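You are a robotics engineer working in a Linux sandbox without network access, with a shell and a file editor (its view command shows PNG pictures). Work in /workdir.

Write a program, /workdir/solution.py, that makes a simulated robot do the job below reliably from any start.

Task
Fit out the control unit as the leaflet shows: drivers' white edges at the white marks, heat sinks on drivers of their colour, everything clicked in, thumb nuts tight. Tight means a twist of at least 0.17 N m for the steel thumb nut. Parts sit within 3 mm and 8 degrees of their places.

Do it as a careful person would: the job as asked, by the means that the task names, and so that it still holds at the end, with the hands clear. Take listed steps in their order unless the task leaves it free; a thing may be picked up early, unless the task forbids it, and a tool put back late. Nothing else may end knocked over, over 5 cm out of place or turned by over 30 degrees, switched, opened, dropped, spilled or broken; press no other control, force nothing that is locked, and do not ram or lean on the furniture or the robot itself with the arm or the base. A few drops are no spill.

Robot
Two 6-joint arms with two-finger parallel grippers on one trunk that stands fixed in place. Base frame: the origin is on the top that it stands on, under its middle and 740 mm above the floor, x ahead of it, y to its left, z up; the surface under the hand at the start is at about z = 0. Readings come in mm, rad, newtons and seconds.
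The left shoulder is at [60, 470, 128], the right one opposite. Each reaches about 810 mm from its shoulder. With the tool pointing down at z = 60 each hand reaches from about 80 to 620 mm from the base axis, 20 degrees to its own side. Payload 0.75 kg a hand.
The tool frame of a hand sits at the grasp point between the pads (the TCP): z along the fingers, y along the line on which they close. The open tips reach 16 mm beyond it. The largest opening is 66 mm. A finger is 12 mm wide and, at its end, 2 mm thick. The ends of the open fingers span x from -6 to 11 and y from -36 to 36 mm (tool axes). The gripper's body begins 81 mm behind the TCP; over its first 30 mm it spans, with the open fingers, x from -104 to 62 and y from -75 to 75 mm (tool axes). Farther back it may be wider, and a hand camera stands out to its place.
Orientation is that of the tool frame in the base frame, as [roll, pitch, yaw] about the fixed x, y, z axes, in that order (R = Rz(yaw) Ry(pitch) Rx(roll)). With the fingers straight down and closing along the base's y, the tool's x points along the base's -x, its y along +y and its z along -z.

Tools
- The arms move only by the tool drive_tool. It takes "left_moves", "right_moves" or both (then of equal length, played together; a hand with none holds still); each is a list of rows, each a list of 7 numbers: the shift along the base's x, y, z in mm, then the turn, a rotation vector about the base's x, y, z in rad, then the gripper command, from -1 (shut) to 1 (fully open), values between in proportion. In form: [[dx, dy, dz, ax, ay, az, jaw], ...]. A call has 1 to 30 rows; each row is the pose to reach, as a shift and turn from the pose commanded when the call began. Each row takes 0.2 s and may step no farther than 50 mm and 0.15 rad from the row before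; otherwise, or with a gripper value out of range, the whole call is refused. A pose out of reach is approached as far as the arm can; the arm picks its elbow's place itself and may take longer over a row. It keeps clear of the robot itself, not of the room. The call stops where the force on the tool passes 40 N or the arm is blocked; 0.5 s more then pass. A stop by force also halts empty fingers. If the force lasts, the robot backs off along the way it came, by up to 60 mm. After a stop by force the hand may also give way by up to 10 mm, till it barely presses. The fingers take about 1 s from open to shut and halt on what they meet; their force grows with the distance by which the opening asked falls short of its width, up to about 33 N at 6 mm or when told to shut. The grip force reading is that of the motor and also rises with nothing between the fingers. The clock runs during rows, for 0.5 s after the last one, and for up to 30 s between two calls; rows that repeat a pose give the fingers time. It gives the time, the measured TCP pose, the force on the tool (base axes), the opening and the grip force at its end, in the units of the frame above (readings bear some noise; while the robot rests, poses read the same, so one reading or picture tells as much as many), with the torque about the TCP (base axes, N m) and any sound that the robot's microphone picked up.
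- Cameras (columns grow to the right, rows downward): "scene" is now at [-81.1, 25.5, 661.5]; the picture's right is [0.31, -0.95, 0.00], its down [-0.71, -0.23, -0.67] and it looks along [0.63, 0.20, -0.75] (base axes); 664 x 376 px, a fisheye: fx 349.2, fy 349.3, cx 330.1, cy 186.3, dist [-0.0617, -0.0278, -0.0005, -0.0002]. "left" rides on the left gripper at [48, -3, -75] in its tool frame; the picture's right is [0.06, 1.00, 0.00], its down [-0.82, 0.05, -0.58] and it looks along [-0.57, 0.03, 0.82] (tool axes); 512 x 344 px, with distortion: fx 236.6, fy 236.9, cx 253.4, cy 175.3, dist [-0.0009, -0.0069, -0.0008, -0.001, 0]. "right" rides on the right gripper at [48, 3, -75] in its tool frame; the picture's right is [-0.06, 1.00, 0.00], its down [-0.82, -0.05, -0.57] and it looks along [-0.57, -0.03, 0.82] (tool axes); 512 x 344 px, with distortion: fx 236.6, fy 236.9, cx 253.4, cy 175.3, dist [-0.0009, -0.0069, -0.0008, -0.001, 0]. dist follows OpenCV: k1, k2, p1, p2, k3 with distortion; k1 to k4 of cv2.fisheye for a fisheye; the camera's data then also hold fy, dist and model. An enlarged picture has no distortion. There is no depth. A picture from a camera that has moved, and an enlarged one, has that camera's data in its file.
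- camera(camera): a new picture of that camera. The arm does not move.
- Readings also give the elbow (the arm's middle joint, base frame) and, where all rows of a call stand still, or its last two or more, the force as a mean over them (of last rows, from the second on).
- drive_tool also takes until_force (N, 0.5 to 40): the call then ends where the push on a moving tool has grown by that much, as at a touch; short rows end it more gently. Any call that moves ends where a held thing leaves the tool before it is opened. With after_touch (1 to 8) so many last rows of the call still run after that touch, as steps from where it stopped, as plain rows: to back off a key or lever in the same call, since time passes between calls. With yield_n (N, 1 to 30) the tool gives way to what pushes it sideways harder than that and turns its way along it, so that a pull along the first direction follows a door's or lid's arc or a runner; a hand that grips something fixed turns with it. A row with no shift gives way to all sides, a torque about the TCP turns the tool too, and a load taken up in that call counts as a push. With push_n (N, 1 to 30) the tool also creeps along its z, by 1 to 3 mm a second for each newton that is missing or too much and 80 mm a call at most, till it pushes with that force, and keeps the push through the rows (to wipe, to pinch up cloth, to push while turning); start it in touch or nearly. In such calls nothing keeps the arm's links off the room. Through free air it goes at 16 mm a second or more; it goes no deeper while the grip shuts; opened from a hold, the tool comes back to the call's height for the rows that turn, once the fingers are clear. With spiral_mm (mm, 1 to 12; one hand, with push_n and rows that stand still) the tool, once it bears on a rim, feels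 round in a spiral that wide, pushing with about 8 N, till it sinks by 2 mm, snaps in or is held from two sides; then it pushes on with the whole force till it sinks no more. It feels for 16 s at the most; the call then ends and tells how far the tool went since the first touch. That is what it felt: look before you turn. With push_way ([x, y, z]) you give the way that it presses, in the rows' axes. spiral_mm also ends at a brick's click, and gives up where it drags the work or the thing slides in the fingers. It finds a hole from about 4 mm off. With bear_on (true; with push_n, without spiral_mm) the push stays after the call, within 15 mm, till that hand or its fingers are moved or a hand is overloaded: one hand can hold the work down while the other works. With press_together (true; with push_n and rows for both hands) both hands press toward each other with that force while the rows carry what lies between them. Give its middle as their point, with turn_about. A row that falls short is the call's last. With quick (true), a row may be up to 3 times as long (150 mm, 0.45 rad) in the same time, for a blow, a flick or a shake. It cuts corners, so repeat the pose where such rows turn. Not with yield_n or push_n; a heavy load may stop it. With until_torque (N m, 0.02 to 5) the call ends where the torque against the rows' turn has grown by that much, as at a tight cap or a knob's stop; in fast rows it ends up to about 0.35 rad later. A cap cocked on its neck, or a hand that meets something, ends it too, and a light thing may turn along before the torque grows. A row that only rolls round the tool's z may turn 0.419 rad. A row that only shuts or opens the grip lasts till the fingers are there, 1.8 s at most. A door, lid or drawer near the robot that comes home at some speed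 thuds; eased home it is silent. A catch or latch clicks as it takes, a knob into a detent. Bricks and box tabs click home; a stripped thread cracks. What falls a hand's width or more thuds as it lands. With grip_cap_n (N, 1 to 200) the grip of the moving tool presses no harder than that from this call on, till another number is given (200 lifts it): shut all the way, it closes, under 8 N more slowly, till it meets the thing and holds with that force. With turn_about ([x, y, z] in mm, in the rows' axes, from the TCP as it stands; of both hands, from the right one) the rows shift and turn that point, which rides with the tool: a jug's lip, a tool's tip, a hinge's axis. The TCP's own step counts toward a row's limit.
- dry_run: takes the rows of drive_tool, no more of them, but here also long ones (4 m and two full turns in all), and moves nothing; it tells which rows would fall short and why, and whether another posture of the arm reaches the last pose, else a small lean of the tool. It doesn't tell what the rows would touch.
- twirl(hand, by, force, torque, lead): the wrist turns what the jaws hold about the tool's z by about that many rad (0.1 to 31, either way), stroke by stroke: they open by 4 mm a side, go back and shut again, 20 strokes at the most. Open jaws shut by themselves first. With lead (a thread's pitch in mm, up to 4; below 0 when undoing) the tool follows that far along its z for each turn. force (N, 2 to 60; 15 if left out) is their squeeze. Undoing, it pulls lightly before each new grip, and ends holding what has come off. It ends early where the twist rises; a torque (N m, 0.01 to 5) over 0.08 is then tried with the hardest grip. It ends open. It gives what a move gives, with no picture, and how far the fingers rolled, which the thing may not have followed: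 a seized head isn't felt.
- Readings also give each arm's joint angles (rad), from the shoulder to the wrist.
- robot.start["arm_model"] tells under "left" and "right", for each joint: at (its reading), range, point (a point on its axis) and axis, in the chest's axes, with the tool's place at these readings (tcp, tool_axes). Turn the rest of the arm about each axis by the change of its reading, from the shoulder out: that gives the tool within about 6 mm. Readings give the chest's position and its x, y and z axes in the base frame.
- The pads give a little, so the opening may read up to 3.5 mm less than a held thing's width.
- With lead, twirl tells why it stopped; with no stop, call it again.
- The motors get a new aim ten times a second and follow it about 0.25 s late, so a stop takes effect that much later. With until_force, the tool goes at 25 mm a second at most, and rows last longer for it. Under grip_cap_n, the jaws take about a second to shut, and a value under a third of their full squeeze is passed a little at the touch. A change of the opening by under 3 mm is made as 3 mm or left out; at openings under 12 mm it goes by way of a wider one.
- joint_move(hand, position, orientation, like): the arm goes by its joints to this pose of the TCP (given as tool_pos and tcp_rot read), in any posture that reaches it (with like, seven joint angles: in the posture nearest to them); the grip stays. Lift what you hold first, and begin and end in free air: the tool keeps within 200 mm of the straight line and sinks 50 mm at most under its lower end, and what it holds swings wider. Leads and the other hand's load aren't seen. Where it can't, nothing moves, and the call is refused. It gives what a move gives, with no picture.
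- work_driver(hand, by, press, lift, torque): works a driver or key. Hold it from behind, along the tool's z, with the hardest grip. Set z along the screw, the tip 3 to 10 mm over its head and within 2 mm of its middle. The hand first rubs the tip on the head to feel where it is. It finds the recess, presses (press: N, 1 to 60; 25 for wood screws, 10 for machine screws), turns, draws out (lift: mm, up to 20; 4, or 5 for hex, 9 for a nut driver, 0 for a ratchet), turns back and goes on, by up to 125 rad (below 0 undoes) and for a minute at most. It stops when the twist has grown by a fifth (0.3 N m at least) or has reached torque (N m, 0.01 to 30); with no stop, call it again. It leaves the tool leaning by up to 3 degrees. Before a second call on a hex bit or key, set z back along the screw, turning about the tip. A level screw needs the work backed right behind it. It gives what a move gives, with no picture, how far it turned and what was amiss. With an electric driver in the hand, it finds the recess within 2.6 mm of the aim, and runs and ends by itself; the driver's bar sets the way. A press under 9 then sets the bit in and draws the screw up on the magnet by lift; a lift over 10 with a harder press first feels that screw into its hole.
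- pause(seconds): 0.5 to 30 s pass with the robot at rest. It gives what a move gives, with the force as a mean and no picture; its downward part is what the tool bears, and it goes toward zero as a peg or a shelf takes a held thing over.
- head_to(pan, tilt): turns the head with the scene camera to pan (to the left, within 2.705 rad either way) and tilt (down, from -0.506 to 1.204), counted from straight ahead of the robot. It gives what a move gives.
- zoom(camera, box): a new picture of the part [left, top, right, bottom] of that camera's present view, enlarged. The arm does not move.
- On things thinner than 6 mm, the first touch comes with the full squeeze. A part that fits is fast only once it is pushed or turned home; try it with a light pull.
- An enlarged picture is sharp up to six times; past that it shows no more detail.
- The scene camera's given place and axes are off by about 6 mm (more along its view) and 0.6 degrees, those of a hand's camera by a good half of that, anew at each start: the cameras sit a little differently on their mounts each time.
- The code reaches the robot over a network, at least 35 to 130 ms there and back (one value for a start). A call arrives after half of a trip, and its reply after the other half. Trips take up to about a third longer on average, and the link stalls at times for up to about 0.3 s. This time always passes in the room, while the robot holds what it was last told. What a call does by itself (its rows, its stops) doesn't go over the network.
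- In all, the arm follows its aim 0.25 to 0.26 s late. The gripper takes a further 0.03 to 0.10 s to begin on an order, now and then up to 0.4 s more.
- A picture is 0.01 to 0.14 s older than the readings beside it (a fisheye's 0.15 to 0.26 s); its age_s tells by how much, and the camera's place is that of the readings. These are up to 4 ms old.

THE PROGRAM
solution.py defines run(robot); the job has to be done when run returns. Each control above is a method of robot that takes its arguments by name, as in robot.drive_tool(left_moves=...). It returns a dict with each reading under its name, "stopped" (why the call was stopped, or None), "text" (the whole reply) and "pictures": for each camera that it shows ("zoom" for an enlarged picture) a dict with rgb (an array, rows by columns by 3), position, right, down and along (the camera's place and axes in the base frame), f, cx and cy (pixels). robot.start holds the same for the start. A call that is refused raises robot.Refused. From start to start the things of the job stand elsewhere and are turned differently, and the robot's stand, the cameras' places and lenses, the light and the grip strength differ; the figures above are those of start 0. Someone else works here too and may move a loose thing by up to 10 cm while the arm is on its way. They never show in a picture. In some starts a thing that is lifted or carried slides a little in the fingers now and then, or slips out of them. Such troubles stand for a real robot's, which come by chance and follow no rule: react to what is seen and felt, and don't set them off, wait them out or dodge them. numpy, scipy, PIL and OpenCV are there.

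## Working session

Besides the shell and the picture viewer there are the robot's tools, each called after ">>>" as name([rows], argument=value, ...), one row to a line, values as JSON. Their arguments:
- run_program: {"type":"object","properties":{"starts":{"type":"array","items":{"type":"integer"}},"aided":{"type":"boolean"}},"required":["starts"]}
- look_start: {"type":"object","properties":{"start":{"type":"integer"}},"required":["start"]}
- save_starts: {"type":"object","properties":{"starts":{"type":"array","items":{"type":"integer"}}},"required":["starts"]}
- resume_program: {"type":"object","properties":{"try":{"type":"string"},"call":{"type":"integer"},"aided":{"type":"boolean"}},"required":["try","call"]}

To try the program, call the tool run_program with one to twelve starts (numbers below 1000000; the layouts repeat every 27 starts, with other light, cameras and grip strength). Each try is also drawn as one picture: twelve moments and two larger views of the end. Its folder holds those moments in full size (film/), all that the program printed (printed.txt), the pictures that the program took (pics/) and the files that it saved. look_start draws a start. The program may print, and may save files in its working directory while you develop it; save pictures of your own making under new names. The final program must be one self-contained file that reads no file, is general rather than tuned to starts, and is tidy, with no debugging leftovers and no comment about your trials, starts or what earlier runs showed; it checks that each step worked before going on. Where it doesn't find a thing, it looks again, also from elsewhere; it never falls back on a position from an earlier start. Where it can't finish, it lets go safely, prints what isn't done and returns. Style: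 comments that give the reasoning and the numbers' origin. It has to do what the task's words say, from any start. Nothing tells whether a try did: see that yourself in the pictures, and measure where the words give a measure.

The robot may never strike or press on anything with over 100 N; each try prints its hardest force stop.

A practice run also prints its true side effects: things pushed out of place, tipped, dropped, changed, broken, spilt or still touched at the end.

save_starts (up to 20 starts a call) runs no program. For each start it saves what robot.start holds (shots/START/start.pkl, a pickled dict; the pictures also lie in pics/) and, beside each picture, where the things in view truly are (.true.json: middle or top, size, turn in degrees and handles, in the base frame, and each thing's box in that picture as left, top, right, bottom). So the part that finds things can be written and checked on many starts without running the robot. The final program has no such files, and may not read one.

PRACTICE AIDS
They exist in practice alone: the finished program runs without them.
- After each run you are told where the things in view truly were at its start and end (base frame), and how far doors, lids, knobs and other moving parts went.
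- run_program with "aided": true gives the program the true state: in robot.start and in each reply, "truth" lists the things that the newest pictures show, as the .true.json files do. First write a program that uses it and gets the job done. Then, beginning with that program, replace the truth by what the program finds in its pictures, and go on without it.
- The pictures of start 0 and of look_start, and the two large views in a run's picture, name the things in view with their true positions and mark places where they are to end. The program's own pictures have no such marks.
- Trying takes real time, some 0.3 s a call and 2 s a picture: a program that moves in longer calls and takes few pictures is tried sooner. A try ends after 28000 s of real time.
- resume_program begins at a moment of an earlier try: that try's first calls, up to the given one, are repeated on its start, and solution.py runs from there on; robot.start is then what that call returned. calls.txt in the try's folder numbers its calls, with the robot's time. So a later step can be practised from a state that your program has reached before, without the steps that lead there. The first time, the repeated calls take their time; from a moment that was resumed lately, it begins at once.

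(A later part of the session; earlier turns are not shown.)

```bash
cd /workdir; cat src/55_survey.py src/45_search.py
```

```text
# ------------------------------------------------------------------ the table, as the scene camera shows it

AREA = np.array([[-60, -640], [700, 640]])      # corners of the stretch of table that is searched
PLAN_SCALE = 1.5                                # pixels per mm, about what the enlarged pictures resolve


def scene_box(lens, points):
    """The box of the fisheye's picture that holds these points."""
    K = np.array([[lens['f'], 0, lens['cx']], [0, lens['fy'], lens['cy']], [0, 0, 1]])
    X = carry(inv(picture_pose(lens)), points)[None]
    at = cv2.fisheye.projectPoints(X, np.zeros(3), np.zeros(3), K, np.array(lens['dist'], float))[0][0]
    size = lens['rgb'].shape[1::-1]
    return [*np.clip(at.min(0), 0, size), *np.clip(at.max(0), 0, size)]


def stitched(lens, tiles):
    """Joins enlarged pictures into one view from the same place that looks straight down: a plan of the table."""
    origin, tint = np.array(lens['position'], float), View(lens, EYE).tint
    height, width = ((AREA[1] - AREA[0]) * PLAN_SCALE).astype(int)
    T = pose([[0, -1, 0], [-1, 0, 0], [0, 0, -1]], origin)
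    f, (cy, cx) = origin[2] * PLAN_SCALE, (AREA[1] - origin[:2]) * PLAN_SCALE
    total, weights = np.zeros((height, width, 3), np.float32), np.full((height, width), 1e-3, np.float32)
    for tile in tiles:
        H = (np.array([[tile['f'], 0, tile['cx']], [0, tile['f'], tile['cy']], [0, 0, 1]]) @ picture_pose(tile)[:3, :3].T
             @ T[:3, :3] @ np.linalg.inv([[f, 0, cx], [0, f, cy], [0, 0, 1]]))
        weight = np.outer(*(np.hanning(n) for n in tile['rgb'].shape[:2])).astype(np.float32) ** 2 * 1e6
        rgb = (tile['rgb'] / View(tile, EYE, tint).gain * np.exp(tint)).astype(np.float32)
        weight, rgb = (cv2.warpPerspective(image, H, (width, height), flags=cv2.INTER_LINEAR | cv2.WARP_INVERSE_MAP)
                       for image in (weight, rgb))
        total += rgb * weight[..., None]
        weights += weight
    return View({'rgb': total / weights[..., None], 'f': f, 'cx': cx, 'cy': cy}, T, tint)


def shared_out(things, fits):
    """Pairs things with fits from their rows, no two from the same column, for the greatest merit in all."""
    rows, columns = linear_sum_assignment(np.array([[merit(found) for found in row] for row in fits]), maximize=True)
    return [(things[row], fits[row][column]) for row, column in zip(rows, columns)]


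class Survey:
    """Finds things in a plan of the table by what its colours leave unexplained."""

    CELL = 2.0

    def __init__(self, plan):
        self.plan, size = plan, 1 / (self.CELL * PLAN_SCALE)
        self.like = likeness(cv2.resize(plan.rgb, None, fx=size, fy=size, interpolation=cv2.INTER_AREA), plan.gain)
        self.rays = plan.rays((np.indices(self.like.shape[:2]).reshape(2, -1).T[:, ::-1] + 0.5) / size - 0.5)
        # Only what lies on the mat counts, not the floor beside the table.
        mat = cv2.erode((self.like[..., 0, 0] > 0.6).astype(np.uint8), np.ones((7, 7)))
        beside = cv2.fillConvexPoly(np.ones(mat.shape, np.float32), cv2.convexHull(cv2.findNonZero(mat)), 0)
        self.ground, self.known = np.maximum(self.like[..., 0, :].max(2), beside), []

    def places(self, height=0.0):
        """Where each cell's ray comes down to that height."""
        origin = self.plan.origin
        return (origin + self.rays * (height - origin[2]) / self.rays[:, 2:]).reshape(*self.ground.shape, 3)

    def explain(self, shape, T, wholly=False, doubt=5.0):
        """From now on the colours of this body, or all that it covers, no longer count."""
        _, paint, _, body = (a.reshape(*self.ground.shape, -1)[..., 0] for a in cast([(shape, T)], self.plan.origin, self.rays))
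        for p in np.unique(paint[body == 0]):
            covered = grown((paint == p) & (body == 0), doubt / self.CELL)
            self.ground = np.maximum(self.ground, covered * (1 if wholly else self.like[..., p, :].max(2)))
        self.known.append((shape, T))

    def excess(self, paint):
        return np.maximum(self.like[..., PAINT_NO[paint], :].max(2) - self.ground, 0)

    def drop_clutter(self):
        """What is still unexplained and wider than any of the small parts is a carton, an arm or the like."""
        rest = cv2.morphologyEx((self.ground < 0.5).astype(np.uint8), cv2.MORPH_CLOSE, np.ones((3, 3)))
        self.ground = np.maximum(self.ground, grown(cv2.morphologyEx(rest, cv2.MORPH_OPEN, np.ones((25, 25))), 12) & grown(rest, 2))

    def peaks(self, paint, width, height, count):
        """The places, at that height, where a square so wide holds most of the paint."""
        cells = 2 * round(width / self.CELL / 2) + 1
        amount, places = cv2.GaussianBlur(cv2.blur(self.excess(paint), (cells, cells)), (0, 0), cells / 5), []
        while len(places) < count and amount.max() > 0.03:
            at = np.unravel_index(amount.argmax(), amount.shape)
            places.append(self.places(height)[at])
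            cv2.circle(amount, (int(at[1]), int(at[0])), int(1.2 * cells), 0, -1)
        return places

    def pale(self):
        return self.like[..., PAINT_NO['white'], 0] - self.ground > 0.25

    def leaflet(self):
        """Its foot is the longest straight line with white behind it and none before it, on something wider than a rack."""
        wide = cv2.morphologyEx((self.like[..., 0, :].max(2) < 0.5).astype(np.uint8), cv2.MORPH_OPEN, np.ones((45, 45)))
        points, feet = self.places()[self.pale() & grown(wide, 20)], []
        for yaw in np.arange(-60, 60, 0.5) * DEG:
            counts = np.histogram(points @ rz(yaw)[:, 0], 500, (0, 1000))[0]
            rise = np.convolve(counts, [1, 1, 1, 0, -1, -1, -1], 'same')
            feet.append((rise.max(), yaw, 2.0 * rise.argmax()))
        rise, yaw, distance = max(feet)
        if rise * self.CELL ** 2 / 6 < 220:
            raise Trouble('the leaflet is not in view')
        across, along, _ = (points @ rz(yaw)).T
        along = along[(across > distance) & (across < distance + 8)]
        middles = np.arange(-600, 600, 2)
        inside = np.array([(np.abs(along - middle) < 215).sum() for middle in middles])
        return pose(rz(yaw)) @ shift(distance, np.median(middles[inside == inside.max()]))

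    def unit(self, parts):
        """The unit with these parts on it. Also corrects the camera's height, which the unit's apparent size tells."""
        shape = Shape(UNIT.solids + [solid.moved(part.seat) for part in parts for solid in part.shape.solids if solid.radius > 5], 1.5)
        found = self.best(shape, self.peaks('pcb', 100, PCB_TOP, 2), 1, 50, 10)
        if found:
            found = fit(self.plan, shape, found.T, stiffness([10, 10, 10, 0.5, 0.5, 3]), 3)
        if not found or found.score < 0.3:
            raise Trouble('the unit is not in view')
        self.plan.T = shift(z=-found.T[2, 3]) @ self.plan.T
        return flat(*found.T[:2, 3], yaw_of(found.T))

    def best(self, shape, places, turns, spread, rise=3.0):
        """The best fit of something large that stands on the table near one of these places."""
        fits = [locate(self.plan, shape, [flat(*place[:2], yaw) for yaw in np.arange(0, 360 / turns, 6) * DEG], spread,
                       [6, 6, rise, 0.5, 0.5, 5], self.known) for place in places]
        return max(fits, key=merit, default=None)

    def racks(self):
        """Each rack with its pose."""
        _, _, sizes, middles = cv2.connectedComponentsWithStats(grown(self.pale(), 2).astype(np.uint8))
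        large = [k for k in np.argsort(-sizes[:, cv2.CC_STAT_AREA])[1:5] if sizes[k, cv2.CC_STAT_AREA] * self.CELL ** 2 > 3000]
        places = [self.places()[int(middles[k, 1]), int(middles[k, 0])] for k in large]
        shapes = (FUSE_RACK, DRIVER_RACK)
        fits = [[self.best(shape, [place], 1, 40) for place in places] for shape in shapes]
        return [(shape, found.T) for shape, found in shared_out(shapes, fits) if found.share > 0.3]

    def parts(self, parts, unit_pose):
        """Gives each of these parts the best of the spots of its colour, no two parts the same spot. What is left over
        of its colours is a hint, should it not be there."""
        def spots(paint, width, count):
            for place in self.peaks(paint, width, 8, count):
                # What shows against the unit's top has fallen onto it.
                higher = spot_under(place + (self.plan.origin - place) * PCB_TOP / (self.plan.origin[2] - 8), unit_pose)
                yield higher if higher[2] else place * [1, 1, 0]

        # Steel may look white or black, so it comes after those.
        for colour in sorted(dict.fromkeys(part.colour for part in parts), key=lambda colour: colour == 'steel'):
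            rivals = [part for part in parts if part.colour == colour]
            places = list(spots(colour, max(part.shape.radius for part in rivals) * 1.1, len(rivals) + 4))
            fits = [[locate(self.plan, part.shape, part.usual_poses(spot), 12, [4, 4, 3, 8, 8, 10], self.known, tries=3)
                     for spot in places] for part in rivals]
            for part, found in shared_out(rivals, fits):
                log('  survey', part.name, found.score, found.share, carry(found.T, part.shape.middle))
                if found.share > 0.1 and found.score > 0.2 and not part.misses(carry(found.T, part.shape.middle)):
                    part.T = found.T
                    self.explain(part.shape, found.T, wholly=found.share > 0.25, doubt=3)
        for part in parts:
            part.hints = part.hints[:1] + [spot for paint in part.paints for spot in spots(paint, 14, 2)]

# ------------------------------------------------------------------ searching for shapes by their colours

# How bright a face may be, against its paint: one that looks up, and one that is upright or in a shadow.
SHADES = np.tile([[0.62, 0.8, 1.0, 1.25], [0.28, 0.4, 0.56, 0.78]], (len(PAINTS), 1, 1))
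SHADES[PAINT_NO['steel'], 0] = 0.7, 1.0, 1.45, 2.1       # it may mirror a lamp
EDGE_WORTH = 0.6        # mm2 of the right colour that each cell along a right edge is worth, per mm of its length


def likeness(colours, gain):
    """How well each colour fits each paint, lit and shaded, from 0 to 1: shape (..., paints, 2)."""
    expected = np.log(np.minimum(255, PAINT_RGB[:, None, None] * SHADES[..., None] * gain) + 12).reshape(-1, 3)
    grey = np.ones(3) / np.sqrt(3)
    hue = expected - np.log(gain)
    hue -= hue.mean(1, keepdims=True)
    strength = np.linalg.norm(hue, axis=1, keepdims=True)
    along = unit(hue + [1e-3, 0, -1e-3])
    # Gloss washes a colour out but hardly shifts its hue, hence the wider spread along it.
    axes = np.stack([along / (0.06 + 0.25 * strength), np.cross(grey, along) / (0.06 + 0.08 * strength),
                     np.broadcast_to(grey / 0.35, along.shape)], 1).astype(np.float32)
    centres, costs = (axes @ expected[..., None]).astype(np.float32), []
    for some in np.array_split(np.log(colours.reshape(-1, 3).astype(np.float32) + 12), colours.size // 12000 + 1):
        miss = axes @ some.T - centres
        costs.append((miss * miss).sum(1).reshape(2 * len(PAINTS), SHADES.shape[2], -1).min(1).T)
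    return np.exp(-np.vstack(costs) / 2).reshape(*colours.shape[:-1], len(PAINTS), 2)


def grown(mask, cells):
    size = 2 * int(round(cells)) + 1
    return cv2.dilate(mask.astype(np.uint8), cv2.getStructuringElement(cv2.MORPH_ELLIPSE, (size, size))) > 0


def ridges(image, least):
    """How clearly an image of log colours shows an edge, from 0 to 1, for each of 6 directions."""
    gx, gy = (cv2.Sobel(image.astype(np.float32), cv2.CV_32F, *order, scale=0.25) for order in ((1, 0), (0, 1)))
    size, angle = np.sqrt((gx * gx + gy * gy).mean(2)), np.arctan2(2 * (gx * gy).sum(2), (gx * gx - gy * gy).sum(2))
    return [np.clip(size / least - 0.4, 0, 1) * np.maximum(np.cos(angle - k * np.pi / 3), 0) ** 2 for k in range(6)]


def drawing(paint, normal, body):
    """An image in which all faces differ."""
    return np.dstack([np.log(PAINT_RGB[paint]), normal, 0.5 * (body >= 0)])


class Patch:
    """A square of cells round a point of a view, and for each paint what a cell gains from being of that paint
    rather than the mat or one of the known bodies, whose places may be off by doubt mm.

    Colours don't tell white on white or green on green. With edges, those that no known body has gain too.
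    """

    def __init__(self, view, centre, radius, spread, known, doubt, edges):
        self.view, self.centre, self.cell = view, centre, max(radius / 20, (radius + spread) / 70)
        self.half, self.rim = int((radius + spread) / self.cell) + 4, int(radius / self.cell) + 3
        sight = unit(centre - view.origin)
        right = unit(np.cross(view.T[:3, 1], sight))
        k = np.arange(-self.half, self.half + 1) * self.cell
        self.points = centre + k[None, :, None] * right + k[:, None, None] * np.cross(sight, right)
        self.rays = unit(self.points - view.origin)
        at = view.project(self.points)
        blur = 0.35 * self.cell * view.scale(centre)
        colours = np.mean([view.sample(at + blur * np.array(corner)) for corner in itertools.product((-1, 0, 1), repeat=2)], 0)
        like = likeness(colours, view.gain)
        depth, paint, normal, body = (a.reshape(len(k), len(k), *a.shape[1:]) for a in cast(known, view.origin, self.rays.reshape(-1, 3)))
        ground = like[..., 0, :].max(2)
        for p in np.unique(paint[body >= 0]):
            ground = np.maximum(ground, like[..., p, :].max(2) * grown((paint == p) & (body >= 0), doubt / self.cell))
        self.depth, self.open = depth, view.inside(at) & ~grown(depth < norm(centre - view.origin) - radius, 1)
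        self.gain = (like - ground[..., None, None]) * self.open[..., None, None]
        self.edges = []
        if edges:
            for seen, expected in zip(ridges(np.log(colours + 10), 0.08), ridges(drawing(paint, normal, body), 0.05)):
                new = seen * self.open * np.where(grown(expected > 0.3, 1), 0.25, 1)
                self.edges.append(cv2.GaussianBlur(cv2.dilate(new, np.ones((3, 3))), (0, 0), 1) - 0.12)

    def spots(self, paints):
        """The two places that hold most of these paints, if that is more than a speck."""
        amount, places = cv2.GaussianBlur(self.gain[..., [PAINT_NO[p] for p in paints], :].max((2, 3)), (0, 0), 4 / self.cell), []
        while len(places) < 2 and amount.max() > 0.12:
            at = np.unravel_index(amount.argmax(), amount.shape)
            places.append(self.view.origin + self.rays[at] * min(self.depth[at], (8 - self.view.origin[2]) / min(self.rays[at][2], -0.1)))
            cv2.circle(amount, (int(at[1]), int(at[0])), int(25 / self.cell), 0, -1)
        return places

    def stencil(self, shape, T, window):
        """Weights on the gains: the shape's faces and edges, and against them its main paint in a band outside it."""
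        rays = self.rays[window]
        _, paint, normal, body = (a.reshape(*rays.shape[:2], *a.shape[1:]) for a in cast([(shape, T)], self.view.origin, rays.reshape(-1, 3)))
        face = np.where(body < 0, -1, 2 * paint + (normal[..., 2] < 0.55))
        gain, inside = self.gain.reshape(*self.open.shape, -1), face >= 0
        beyond = -np.clip(self.gain[..., shape.solids[0].paint, :].max(2), 0, 1)
        layers = [(gain[..., f], face == f) for f in np.unique(face[inside])] + [(beyond, grown(inside, 3) & ~grown(inside, 0.6))]
        if self.edges:
            layers += [(seen, EDGE_WORTH / self.cell * drawn) for seen, drawn in zip(self.edges, ridges(drawing(paint, normal, body), 0.15))]
        return layers, inside

    def best_place(self, shape, T, level):
        """Slides the shape from T to where it gains most: gain (mm2) and pose."""
        middle, sight = carry(T, shape.middle), unit(self.centre - self.view.origin)
        T = shift(*(self.centre - middle + level * sight * (middle - self.centre)[2] / min(sight[2], -0.2))) @ T
        window = (slice(self.half - self.rim, self.half + self.rim + 1),) * 2
        total = sum(cv2.matchTemplate(np.ascontiguousarray(gain, np.float32), mask.astype(np.float32), cv2.TM_CCORR)
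                    for gain, mask in self.stencil(shape, T, window)[0])
        row, column = np.unravel_index(total.argmax(), total.shape)
        way = self.points[row + self.rim, column + self.rim] - self.view.origin
        way = way * ((self.centre - self.view.origin)[2] / way[2] if level else 1)
        return total.max() * self.cell ** 2, shift(*(self.view.origin + way - self.centre)) @ T

    def judge(self, shape, T):
        """The gain (mm2) of the shape at T, and its share of the shape's visible area."""
        layers, inside = self.stencil(shape, T, (slice(None),) * 2)
        total = sum((gain * mask).sum() for gain, mask in layers)
        return total * self.cell ** 2, total / max((inside & self.open).sum(), 0.3 * inside.sum(), 1)


def merit(found):
    return found.gain * (0.05 + found.score)


def locate(view, shape, guesses, spread, sigmas, known=(), blind=(), doubt=3.0, level=True, tries=4, edges=False):
    """The best fit of a shape that lies within spread mm of one of the guesses, which share their place.

    sigmas say how far the edges may pull it from there, in the base frame's axes. With level, it is slid along
    the table rather than across the view. The fit also carries the gain and share of its colours.
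    """
    known = [*known, *blind]
    centre = carry(guesses[0], shape.middle)
    for spread in [spread] + [shape.radius / 3] * bool(spread > 0.1 * norm(centre - view.origin)):
        patch = Patch(view, centre, shape.radius, spread, known, doubt, edges)
        found = sorted((patch.best_place(shape, T, level) for T in guesses), key=lambda entry: -entry[0])
        centre = carry(found[0][1], shape.middle)
        guesses = [T for _, T in found[:max(12, len(found) // 8)]]
    starts, middle, fits = found[:tries], shift(*shape.middle), []
    # Guesses from all round lie far apart, so the best of them are also turned by smaller steps while that gains.
    for entry in found[:tries] if tries > 4 else ():
        for angle in (12, 12, 6):
            turned = [entry[1] @ middle @ pose(R(side * angle * DEG)) @ inv(middle) for R in (rx, ry, rz) for side in SIDES]
            entry = max([entry] + [patch.best_place(shape, T, level) for T in turned], key=lambda entry: entry[0])
        starts.append(entry)
    for _, T in starts:
        prior = stiffness(sigmas, T[:3, :3])
        result = fit(view, shape, T, prior, 2.5 * patch.cell, known, blind, most=250)
        result.gain, result.share = patch.judge(shape, result.T)
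        fits.append(result)
    return max(fits, key=merit)
```

```bash
cd /workdir; cat src/60_room.py src/90_job.py; cat dev/t21.py dev/t24.py dev/common.py
```

```text
# ------------------------------------------------------------------ where everything is, and moving through it

def nearest(points, bodies, beyond=60.0):
    """Least distance of the points from the (shape, pose) pairs, or beyond if that is less."""
    for shape, T in bodies:
        local = (points - T[:3, 3]) @ T[:3, :3]
        local = local[((local > shape.low - beyond) & (local < shape.high + beyond)).all(1)]
        if len(local):
            beyond = min(beyond, shape.distance(local).min())
    return beyond


class Room:
    """The arms, the unit, the parts and what stands about."""

    def __init__(self, robot):
        self.link = Link(robot)
        self.arms = [Arm(self.link, side, robot.start['pictures'][side]) for side in SHOULDER]
        self.parts = parts_in_order()
        self.unit = self.leaflet = None
        self.racks = {}                 # shape: pose
        self.fixed = [(ARM_BASE, shift(*place[:2])) for place in SHOULDER.values()] + [(HEAD_POST, EYE)]

    def other(self, arm):
        return self.arms[arm is self.arms[0]]

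    def holder(self, part):
        return next((arm for arm in self.arms if arm.held is part), None)

    def seated(self, but=None):
        return [(part.shape, self.unit @ part.seat) for part in self.parts if part.seated and part is not but]

    def bodies(self, but=None):
        """All that stands on the table."""
        loose = [(part.shape, part.T) for part in self.parts if part.T is not None and part is not but]
        return [(UNIT, self.unit), (LEAFLET, self.leaflet), *self.racks.items(), *self.seated(but), *loose, *self.fixed]

    def clearance(self, arm, q, opening, bodies, load=None):
        """How near the fingers with their load come to the bodies, and how near the rest of the arm comes to
        them or to the table."""
        T = arm.place(q)
        on_fingers, on_hand = (carry(T, points) for points in hand_points(round(opening)))
        if load is not None:
            on_fingers = np.vstack([on_fingers, carry(T, load)])
        elbow = SHOULDER[arm.side] + UPPER_ARM * (rz(q[0]) @ ry(q[1] + ELBOW_BEND))[:, 2]
        forearm = np.linspace(elbow, carry(T, (0, 0, -HAND)), 12)
        # A stud could pass between the hand's points, so the unit's corners are tried against the hand too.
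        studs = carry(self.unit, [(side * POST_X, BACK_ROW, STUD_TOP) for side in SIDES])
        return nearest(on_fingers, bodies, 30), min(nearest(on_hand, bodies), on_hand[:, 2].min(), nearest(studs, [(HAND_BODY, T)]),
                                                    nearest(forearm, [(LEAFLET, self.leaflet)], 130) - 65)

    def home(self, arm, waist):
        """Joint angles with the hand drawn in and high up, where it can turn freely."""
        q = arm.solve(pose(DOWN, SHOULDER[arm.side] * [1, 1, 0] + [230, 0, 260]))
        return np.r_[waist, q[1:5], 0.0]

    def travel(self, arm, goal):
        """Takes the hand to the goal, as high as it has to go over what lies between; by way of home if need be."""
        other = self.other(arm)
        bodies = self.bodies() + [(HAND_BODY, other.T), *other.bodies()]
        load = None if arm.held is None else carry(arm.grip, arm.held.shape.edge_at[::12])
        opening, start = max(arm.opening, 33 * (arm.jaw + 1)), arm.q

        def raised(q, rise):
            return np.clip(q + wrap(arm.solve(arm.within_reach(shift(z=rise) @ arm.place(q))) - q), *ENDS) if rise else q

        def room_at(q):
            points = carry(arm.place(q), TIP[None] if load is None else np.vstack([TIP, load]))
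            return min(*self.clearance(arm, q, opening, bodies, load), points[:, 2].min() - 5)

        def over(stations):
            """The way through the stations, raised where it is tight, and the least room along it."""
            line = [start]
            for a, b in zip(stations, stations[1:]):
                steps = max(np.abs(b - a).max() / 0.12, norm(arm.place(a)[:3, 3] - arm.place(b)[:3, 3]) / 25)
                line += list(np.linspace(a, b, int(steps) + 2)[1:])
            rises = [next((rise for rise in range(0, 160, 15) if room_at(raised(q, rise)) > 18), 0) for q in line]
            # The hand trails its aim by more than a row, so it goes up two rows early and comes down two late.
            rises = [max(rises[max(k - 2, 0):k + 3]) for k in range(len(line))]
            middle = [raised(q, rise) for q, rise in zip(line, rises)]
            up = [raised(start, rise) for rise in range(15, rises[0], 15)]
            down = [raised(goal, rise) for rise in range(0, rises[-1], 15)][::-1]
            return [*up, *middle[:1] * 2, *middle[1:], *middle[-1:], *down], min(map(room_at, middle + up[1:] + down[:-2]))

        here, there = (np.r_[self.home(arm, q[0])[:5], q[5]] for q in (start, goal))
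        enough, tried = min(15, room_at(start) - 2, room_at(goal) - 2), []
        for stations in ([start, goal], [start, there, goal], [start, here, goal], [start, here, there, goal]):
            tried.append(over(stations))
            if tried[-1][1] > max(enough, 5):
                break
        way, room = max(tried, key=lambda entry: entry[1])
        log('  travel', arm.side, len(tried), len(way), room)
        if room < min(enough, 3):
            raise Trouble(f'the {arm.side} hand has no free way')
        arm.aim, arm.bias = arm.aim + arm.bias, np.zeros(6)
        arm.follow(way)

    def park(self, arm):
        """Out of the way of the other arm."""
        if abs(arm.q[0]) > 0.1 or norm(arm.q[1:5] - self.home(arm, 0)[1:5]) > 0.2:
            self.travel(arm, np.r_[self.home(arm, 0)[:5], arm.q[5]])

    # -------------------------------------------------------------- the scene camera

    def plan_view(self):
        """A plan of the table, taken with both arms swung out of the picture."""
        for arm in self.arms:
            if self.unit is not None:
                self.park(arm)
            arm.follow([self.home(arm, 0.9 * np.sign(SHOULDER[arm.side][1]))])
        self.link.do('head_to', pan=0.0, tilt=1.0)
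        lens = self.link.robot.camera(camera='scene')['pictures']['scene']
        corners = [[(x, y, 0) for x in xs for y in (y0, y0 + 360)] for xs in ((-40, 310), (280, 680)) for y0 in (-660, -340, -20, 300)]
        plan = stitched(lens, [self.link.zoom('scene', scene_box(lens, points)) for points in corners])
        for arm in self.arms:
            arm.follow([self.home(arm, 0)])
        return plan

    def survey(self):
        """Finds the unit, what stands about and every part that is still loose."""
        survey = Survey(self.plan_view())
        for shape, T in self.fixed:
            survey.explain(shape, T, wholly=shape is HEAD_POST, doubt=12)
        self.unit = survey.unit([part for part in self.parts if part.seated])
        for shape, T in [(UNIT, self.unit), *self.seated()]:
            survey.explain(shape, T)
        self.leaflet = survey.leaflet()
        survey.explain(LEAFLET, self.leaflet, wholly=True, doubt=8)
        self.racks = dict(survey.racks())
        for shape, T in self.racks.items():
            survey.explain(shape, T)
        loose = [part for part in self.parts if not part.seated and not self.holder(part)]
        for part in loose:
            part.T = None
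            if part.kind == 'bridge':
                found = survey.best(part.shape, survey.peaks(part.colour, 100, BRIDGE_TOP, 2), 2, 60)
                if found and found.share > 0.3:
                    survey.explain(part.shape, found.T)
                    part.T = found.T
        survey.drop_clutter()
        survey.parts([part for part in loose if part.kind != 'bridge'], self.unit)

    # -------------------------------------------------------------- calibration

    def calibrate_eye(self, arm):
        """Finds how the camera really sits on the hand from the fingers that it sees."""
        tool = inv(arm.mount)
        prior = adjoint(tool).T @ stiffness([2.5, 2.5, 4, 0.2, 0.2, 0.2]) @ adjoint(tool)
        for width in (66, 20):
            arm.open_to(width)
            view = arm.look(carry(arm.T, [TIP + [0, side * width / 2, -10] for side in SIDES]), 16)
            view.T = EYE
            found = max((fit(view, fingers(round(arm.opening, 1)), shift(z=depth) @ tool, prior, reach, expected=tool)
                         for depth, reach in ((0, 1), (0, 5), (-5, 4), (5, 4))), key=lambda f: f.score)
            log('eye', arm.side, found.score, gap(inv(arm.mount), found.T))
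            if found.score > 0.35:
                tool, prior = found.T, prior + found.info
                arm.eye = inv(tool)

    def viewpoints(self, arm, point, distance, count):
        """Postures that show a point well from about that distance and differ as much as they can."""
        random, bodies, postures = np.random.default_rng(0), self.bodies(), []
        for _ in range(600):
            # The fingers leave free the part of the picture that lies less than 25 degrees off their direction.
            R = rotation([*random.uniform(-0.75, 0.75, 2), 0]) @ DOWN @ rz(random.uniform(-np.pi, np.pi))
            camera = point - random.uniform(0.89, 1.11) * distance * R @ ry(-16 * DEG)[:, 2]
            q = arm.solve(pose(R, camera - R @ arm.eye[:3, 3]))
            if slack(q) > 0.15 and camera[2] > point[2] + 0.73 * distance and np.greater(self.clearance(arm, q, 66, bodies), (29, 50)).all():
                if cast(bodies, camera, unit(point - camera)[None])[0][0] > norm(point - camera) - 35:
                    postures.append(q)
        if not postures:
            return []
        chosen = [min(postures, key=lambda q: abs(q[3]) + abs(q[4] - 1.3) + abs(q[5]))]
        while len(chosen) < min(count, len(postures)):
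            chosen.append(max(postures, key=lambda q: min(norm((q - c) * [1, 2, 2, 2, 2, 0.6]) for c in chosen)))
        return chosen

    def calibrate_arm(self, arm):
        """The joints read up to 5 degrees wrong. Views of the unit from several postures tell by how much."""
        arm.open_to(66)
        middle = shift(z=PCB_TOP)
        for q in sorted(self.viewpoints(arm, carry(self.unit, middle[:3, 3]), 243, 7), key=lambda q: q[5]):
            self.travel(arm, q)
            arm.follow([q] * 3)
            view = arm.look(carry(self.unit, middle[:3, 3]), 125)
            found = locate(view, UNIT, [self.unit @ pose(rz(a * DEG)) for a in (-8, -4, 0, 4, 8)], 50, [30, 30, 20, 5, 5, 8],
                           blind=arm.bodies(), level=False, tries=3)
            found = fit(view, UNIT, found.T, stiffness([30, 30, 30, 5, 5, 5]), 3, arm.bodies(), arm.bodies(), most=1200)
            log('unit view', arm.side, found.score, found.count, gap(self.unit, found.T))
            if found.score > 0.45:
                arm.sights.append((arm.q, inv(arm.T) @ found.T @ middle, self.unit @ middle))
                arm.calibrate()
        if len(arm.sights) < 4:
            raise Trouble(f'the {arm.side} hand has too few good views of the unit')
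        self.park(arm)

    def set_up(self):
        for arm in self.arms:
            # Drawing in first keeps the hand clear of whatever stands in front of it.
            arm.follow([np.r_[arm.q[0], self.home(arm, 0)[1:5], arm.q[5]], self.home(arm, 0)])
            self.calibrate_eye(arm)
        self.survey()
        for arm in self.arms[::-1]:
            self.calibrate_arm(arm)

# ------------------------------------------------------------------ the job

class Job(Worker):
    def plan(self, part):
        """A route to the part's seat, or else a detour that begins with its first entry, or None."""
        fittings = self.fittings(part)
        return self.route(part, self.takings(part, part.T), fittings) or self.detour(part, self.takings(part, part.T, np.inf), fittings)

    def fetch(self, part):
        """Takes the part up, and passes it on if it has to be turned."""
        plan = None if part.T is None else self.plan(part)
        if plan is None:
            if part.T is None or not self.inspect(part, carry(part.T, part.shape.middle)):
                self.search(part)
            plan = self.plan(part)
        for dearer in (4, 8, 20, 20):
            if plan is None:
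                raise Trouble(f'no hand can take the {part.name} where it lies')
            log('PLAN', part.name, len(plan), plan[0].arm.side, plan[0].grasp.axis, plan[0].grasp.cost, plan[0].cost, plan[-1].arm.side, plan[-1].grasp.cost, plan[-1].cost)
            if self.approach(plan[0], part, dearer):
                break
            plan = self.plan(part)
        else:
            raise Trouble(f'the {part.name} looks different from each side')
        self.take(plan[0], part)
        if len(plan) == 2:
            self.put_aside(plan[0].arm)
        elif plan[1] is not None:
            self.hand_over(plan[0].arm, plan[1], plan[2])

    def put_aside(self, arm):
        """Lays the held part down where it can be taken better."""
        part = arm.held
        held = Option(0, arm, arm.grasp._replace(T=inv(arm.grip)), arm.T @ arm.grip, arm.opening)
        detour = self.detour(part, [held], self.fittings(part))
        if detour is None:
            raise Trouble(f'there is no room to lay the {part.name} down')
        log('ASIDE', part.name, detour[1].T[:3, 3])
        self.lay_down(detour[1])

    def deliver(self, arm):
        """Fits the held part if the way it is held allows that."""
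        part = arm.held
        fittings = [option for option in self.fittings(part) if option.arm is arm and option.grasp.number == arm.grasp.number
                    and self.still_fits(arm, inv(self.unit) @ option.T)]
        if not fittings:
            return self.put_aside(arm)
        seat = inv(self.unit) @ fittings[0].T
        self.line_up(arm, seat)
        {'bridge': self.set_on_studs, 'nut': self.screw_on}.get(part.kind, self.click_in)(fittings[0], seat)

    def back_off(self):
        """After a mishap, takes both hands away from whatever they may be touching."""
        for arm in sorted(self.arms, key=lambda arm: arm.held is not None):
            arm.relax()
            if arm.T[2, 3] < 230:
                start = arm.T
                way = UP if arm.held else -start[:3, 2]
                arm.glide([shift(*way * d) @ start for d in (3, 8, 15, 30, 30)])
            arm.rested()

    def install(self, part):
        mishap = None
        for _ in range(10):
            try:
                if mishap:
                    self.back_off()
                    if isinstance(mishap, Lost) or (part.T is None and not part.seated and not self.holder(part)):
                        self.survey()
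                    mishap = None
                if part.seated:
                    self.return_to(part)
                elif not self.holder(part):
                    self.fetch(part)
                if self.holder(part):
                    self.deliver(self.holder(part))
            except Trouble as trouble:
                log('TROUBLE', trouble)
                mishap = trouble
            if part.fitted:
                return
        raise mishap or Trouble(f'the {part.name} cannot be brought to its place')

    def clear_hands(self):
        """Lays down whatever is still held, and draws both hands away from the work."""
        for _ in range(3):
            try:
                self.back_off()
                for arm in self.arms:
                    if arm.held:
                        self.put_aside(arm)
                    self.park(arm)
                return
            except Trouble as trouble:
                print(f'While clearing the hands: {trouble}')


def run(robot):
    job = Job(robot)
    try:
        job.set_up()
        for part in job.parts:
            job.install(part)
    except (Trouble, robot.Refused) as trouble:
        print(f'Giving up: {trouble}')
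    if job.unit is not None:
        job.clear_hands()
    missing = [part.name for part in job.parts if not part.fitted]
    print('Not fitted: ' + ', '.join(missing) if missing else 'The control unit is fitted out.')
# all surveys of all runs: leaflet, racks, unit
exec(open('dev/common.py').read())
import os
def plans(run):
    fs=sorted(glob.glob(run+'/pics/*.json'),key=picno); ii=[n for n,f in enumerate(fs) if f.endswith('scene.json') and picno(f)>0]
    for i in ii:
        g=fs[i:i+9]
        if len(g)==9 and all(f.endswith('zoom.json') for f in g[1:]) and picno(g[-1])-picno(g[0])==8:
            ps=[dict(json.load(open(f)),rgb=cv2.imread(f[:-4]+'png')[:,:,::-1]) for f in g]
            if norm(np.array(ps[1]['position'])-ps[0]['position'])<1: yield picno(g[0]),ps
def fitted_at(run,call):
    fs=[f for f in glob.glob(run+'/state_*.pkl') if int(f.split('_')[-1][:-4])<=call]
    if not fs: return None
    return pickle.load(open(max(fs,key=lambda f:int(f.split('_')[-1][:-4])),'rb'))
if __name__=='__main__':
  for run in sys.argv[1:]:
    out=[]
    for c,ps in plans(run):
        s=Survey(stitched(ps[0],ps[1:]))
        try: T=s.leaflet(); out.append(f'{c}:{T[0,3]:.0f},{T[1,3]:.0f},{yaw_of(T)/DEG:.0f}')
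        except Trouble as e: out.append(f'{c}:none')
    print(run[5:],*out[:14])
# plan of the k-th survey of a run, with beliefs of the first checkpoint
exec(open('dev/t21.py').read().split("if __name__")[0])
ims=[]
for arg in sys.argv[1:]:
    run,k=arg.split(':'); c,ps=list(plans('runs/'+run))[int(k)]; plan=stitched(ps[0],ps[1:])
    im=np.ascontiguousarray(np.clip(plan.rgb/plan.gain*1.1,0,255).astype('u1')[:,:,::-1])
    st=fitted_at('runs/'+run,max(c,90))
    for p in st['parts']:
        if p['T'] is not None and not p['seated']:
            q=plan.project(p['T'][:3,3]).astype(int); cv2.circle(im,tuple(q.tolist()),32,(0,255,255),1); cv2.putText(im,p['name'],(q[0]-50,q[1]+48),0,.6,(0,255,255),1)
    ims.append(cv2.resize(im[150:],None,fx=.8,fy=.8,interpolation=cv2.INTER_AREA))
grid(ims,1)
import pickle,glob,sys,time,json
for _f in sorted(glob.glob('/workdir/src/[0-9]*.py')): exec(compile(open(_f).read(),_f,'exec'))
def log(*a): print(*[np.round(x,2) if isinstance(x,(float,np.floating)) else x for x in a])
np.set_printoptions(precision=3,suppress=True,linewidth=170)
def camT(d): 
    R=np.array([d['right'],d['down'],d['along']]).T
    U,_,V=np.linalg.svd(R); return pose(U@V,d['position'])
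def draw(view,bodies,up=2,gain=1.3,others=()):
    im=cv2.resize(np.clip(view.rgb*gain,0,255).astype('u1')[:,:,::-1],None,fx=up,fy=up,interpolation=cv2.INTER_CUBIC)
    im=np.ascontiguousarray(im)
    for i,(sh,T) in enumerate(bodies):
        o=Outline(view,sh,T,[b for j,b in enumerate(bodies) if j!=i]+list(others),most=3000)
        if not len(o.points): continue
        at,off,st=o.match(view,T,2.5)
        for p,f,s,c in zip(at,off,st,o.crease):
            col=(0,255,0) if abs(f)<1 and s>0.3 else ((255,0,255) if not c else (255,200,0))
            cv2.circle(im,tuple(np.round((p+.5)*up-.5).astype(int).tolist()),1 if up>=2 else 0,col,-1)
    return im
def grid(ims,n,name='/workdir/m.png'):
    H=max(i.shape[0] for i in ims); W=max(i.shape[1] for i in ims)
    ims=[cv2.copyMakeBorder(i,0,H-i.shape[0],0,W-i.shape[1],0) for i in ims]
    while len(ims)%n: ims.append(np.zeros_like(ims[0]))
    cv2.imwrite(name,np.vstack([np.hstack(ims[i:i+n]) for i in range(0,len(ims),n)]))
def label(im,t):
    cv2.putText(im,t,(3,13),0,0.45,(0,0,0),3); cv2.putText(im,t,(3,13),0,0.45,(0,255,255),1); return im
def refine_dims(build,P,free,views,Ts,others=None,rounds=4,reach=(6,4,3,2.5),sig=2.0,verbose=True):
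    """joint least squares over named dimensions and the views' poses"""
    P=dict(P); P0=dict(P); Ts=list(Ts)
    for rd in range(rounds):
        sh=build(P); rows=[]; nf=len(free); n=nf+6*len(views)
        dsh=[]
        for k in free:
            Q=dict(P); Q[k]+=0.01; dsh.append([ (a.points-b.points)/0.01 for a,b in zip(build(Q,True),sh.solids)])
        A=[];b=[];w=[]
        for i,(v,T) in enumerate(zip(views,Ts)):
            oth=others[i] if others else ()
            o=Outline(v,sh,T,oth,3000,blind=oth)
            if len(o.points)<10: continue
            at,off,st=o.match(v,T,reach[min(rd,len(reach)-1)])
            J=pixel_slopes(v,T,o.points,o.across); M=np.zeros((len(at),n)); M[:,nf+6*i:nf+6*i+6]=J
            ids=sh.edge_id[o.index]
            Pa=np.array([sh.solids[k].points[a] for k,a,_ in ids]); Pb=np.array([sh.solids[k].points[c] for k,_,c in ids])
            t=(np.linalg.norm(o.points-Pa,axis=1)/np.linalg.norm(Pb-Pa,axis=1))[:,None]
            for j,D in enumerate(dsh):
                d=np.array([D[k][a] for k,a,_ in ids])*(1-t)+t*np.array([D[k][c] for k,_,c in ids])
                M[:,j]=(J[:,:3]*d).sum(1)
            A.append(M); b.append(off); w.append(st*np.where(o.crease,.5,1))
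        A=np.vstack(A); b=np.concatenate(b); w=np.concatenate(w); x=np.zeros(n)
        reg=np.r_[np.full(nf,1/sig**2),np.tile([.01,.01,.01,10,10,10],len(views))]
        r0=np.r_[[P0[k]-P[k] for k in free],np.zeros(6*len(views))]
        for it in range(8):
            s=max(0.5,reach[min(rd,len(reach)-1)]/(2+it))
            ww=w/(1+((b-A@x)/s)**2)**2
            H=A.T@(A*ww[:,None])+np.diag(reg); x=np.linalg.solve(H,A.T@(ww*b)+reg*r0)
        for j,k in enumerate(free): P[k]+=x[j]
        Ts=[T@step(x[nf+6*i:nf+6*i+6]) for i,T in enumerate(Ts)]
    sd=np.sqrt(np.diag(np.linalg.inv(H)))[:nf]
    if verbose: print('rms',np.sqrt((ww*(b-A@x)**2).sum()/ww.sum()).round(3),' '.join(f'{k}={P[k]:.2f}({s:.2f})' for k,s in zip(free,sd)))
    return P,Ts
def thin(sh,keep):
    for a in('edge_at','edge_way','face_a','face_b','edge_id','edge_sharp'): setattr(sh,a,getattr(sh,a)[keep])
    return sh
def refine2(solids,P,free,obs,Ts,reach=(6,4,3,2.5),sig=2.0,cut=None,spacing=.5,posereg=None,T0=None):
    """obs: (view, arg, pose number[, others]); solids(P,arg) -> list of solids"""
    P=dict(P); P0=dict(P); Ts=list(Ts); nf=len(free); n=nf+6*len(Ts)
    for rc in reach:
        A=[];b=[];w=[];cache={}
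        for ob in obs:
            v,arg,i=ob[:3]; oth=ob[3] if len(ob)>3 else ()
            if arg not in cache:
                sh=Shape(solids(P,arg),spacing)
                if cut: thin(sh,cut(sh.edge_at))
                ds=[]
                for k in free:
                    Q=dict(P); Q[k]+=0.01; ds.append([(a.points-c.points)/0.01 for a,c in zip(solids(Q,arg),sh.solids)])
                cache[arg]=sh,ds
            sh,dsh=cache[arg]; T=Ts[i]
            o=Outline(v,sh,T,oth,3000,blind=oth)
            if len(o.points)<10: continue
            at,off,st=o.match(v,T,rc)
            J=pixel_slopes(v,T,o.points,o.across); M=np.zeros((len(at),n)); M[:,nf+6*i:nf+6*i+6]=J
            ids=sh.edge_id[o.index]
            Pa=np.array([sh.solids[k].points[a] for k,a,_ in ids]); Pb=np.array([sh.solids[k].points[c] for k,_,c in ids])
            t=(np.linalg.norm(o.points-Pa,axis=1)/np.linalg.norm(Pb-Pa,axis=1))[:,None]
            for j,D in enumerate(dsh):
                d=np.array([D[k][a] for k,a,_ in ids])*(1-t)+t*np.array([D[k][c] for k,_,c in ids])
                M[:,j]=(J[:,:3]*d).sum(1)
            A.append(M); b.append(off); w.append(st*np.where(o.crease,.3,1))
        A=np.vstack(A); b=np.concatenate(b); w=np.concatenate(w); x=np.zeros(n)
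        pr=np.tile([.01,.01,.01,10,10,10],len(Ts)) if posereg is None else np.concatenate(posereg)
        reg=np.r_[np.full(nf,1/sig**2),pr]
        r0=np.r_[[P0[k]-P[k] for k in free],np.zeros(6*len(Ts)) if T0 is None else np.concatenate([gap(a,c) for a,c in zip(Ts,T0)])]
        for it in range(8):
            s=max(0.5,rc/(2+it)); ww=w/(1+((b-A@x)/s)**2)**2
            H=A.T@(A*ww[:,None])+np.diag(reg); x=np.linalg.solve(H,A.T@(ww*b)+reg*r0)
        for j,k in enumerate(free): P[k]+=x[j]
        Ts=[T@step(x[nf+6*i:nf+6*i+6]) for i,T in enumerate(Ts)]
    sd=np.sqrt(np.diag(np.linalg.inv(H)))[:nf]
    print('rms',np.sqrt((ww*(b-A@x)**2).sum()/ww.sum()).round(3),'inl',(ww.sum()/w.sum()).round(2),' '.join(f'{k}={P[k]:.2f}({s:.2f})' for k,s in zip(free,sd)))
    return P,Ts
KN={'motor driver':'driver','heat sink':'sink','blade fuse':'fuse','terminal block':'block'}
def myname(n):
    for a,b in KN.items(): n=n.replace(a,b)
    return {'relay':'white relay','fan bridge':'orange bridge','steel thumb nut':'steel nut','square fan':'black fan'}.get(n,n)
def crop(view,X,half,bodies,size=200,others=()):
    s=view.scale(X); p=view.project(X); up=size/2/(half*s)
    im=cv2.warpAffine(np.clip(view.rgb/view.gain*1.1,0,255).astype('u1')[:,:,::-1],np.array([[up,0,size/2-up*p[0]],[0,up,size/2-up*p[1]]]),(size,size),flags=cv2.INTER_CUBIC)
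    for sh,T in bodies:
        o=Outline(view,sh,T,others,most=500)
        if len(o.points):
            for q in (view.project(carry(T,o.points))-p)*up+size/2: cv2.circle(im,tuple(q.round().astype(int).tolist()),0,(0,255,255),-1)
    return im
def picno(f): return int(f.split('/')[-1].split('_')[0])
def load_views(run):
    D=pickle.load(open(run+'/dev.pkl','rb')); js=[(f,json.load(open(f))) for f in sorted(glob.glob(run+'/pics/*_zoom.json'),key=picno)]; k=0
    for v in D['views']:
        while abs(js[k][1]['f']-v['f'])>.06 or abs(js[k][1]['cx']-v['c'][0])>.06 or abs(js[k][1]['cy']-v['c'][1])>.06: k+=1
        v['pic']=dict(js[k][1]); v['file']=js[k][0][:-4]+'png'; k+=1
    return D
def view_of(v):
    return View(dict(v['pic'],rgb=cv2.imread(v['file'])[:,:,::-1]),v['T'],v['tint'])
def load_plan(run,k=0):
    fs=sorted(glob.glob(run+'/pics/*.json'),key=picno); i=[n for n,f in enumerate(fs) if f.endswith('scene.json') and picno(f)>0][k]
    ps=[dict(json.load(open(f)),rgb=cv2.imread(f[:-4]+'png')[:,:,::-1]) for f in fs[i:i+9]]
    return stitched(ps[0],ps[1:])
```

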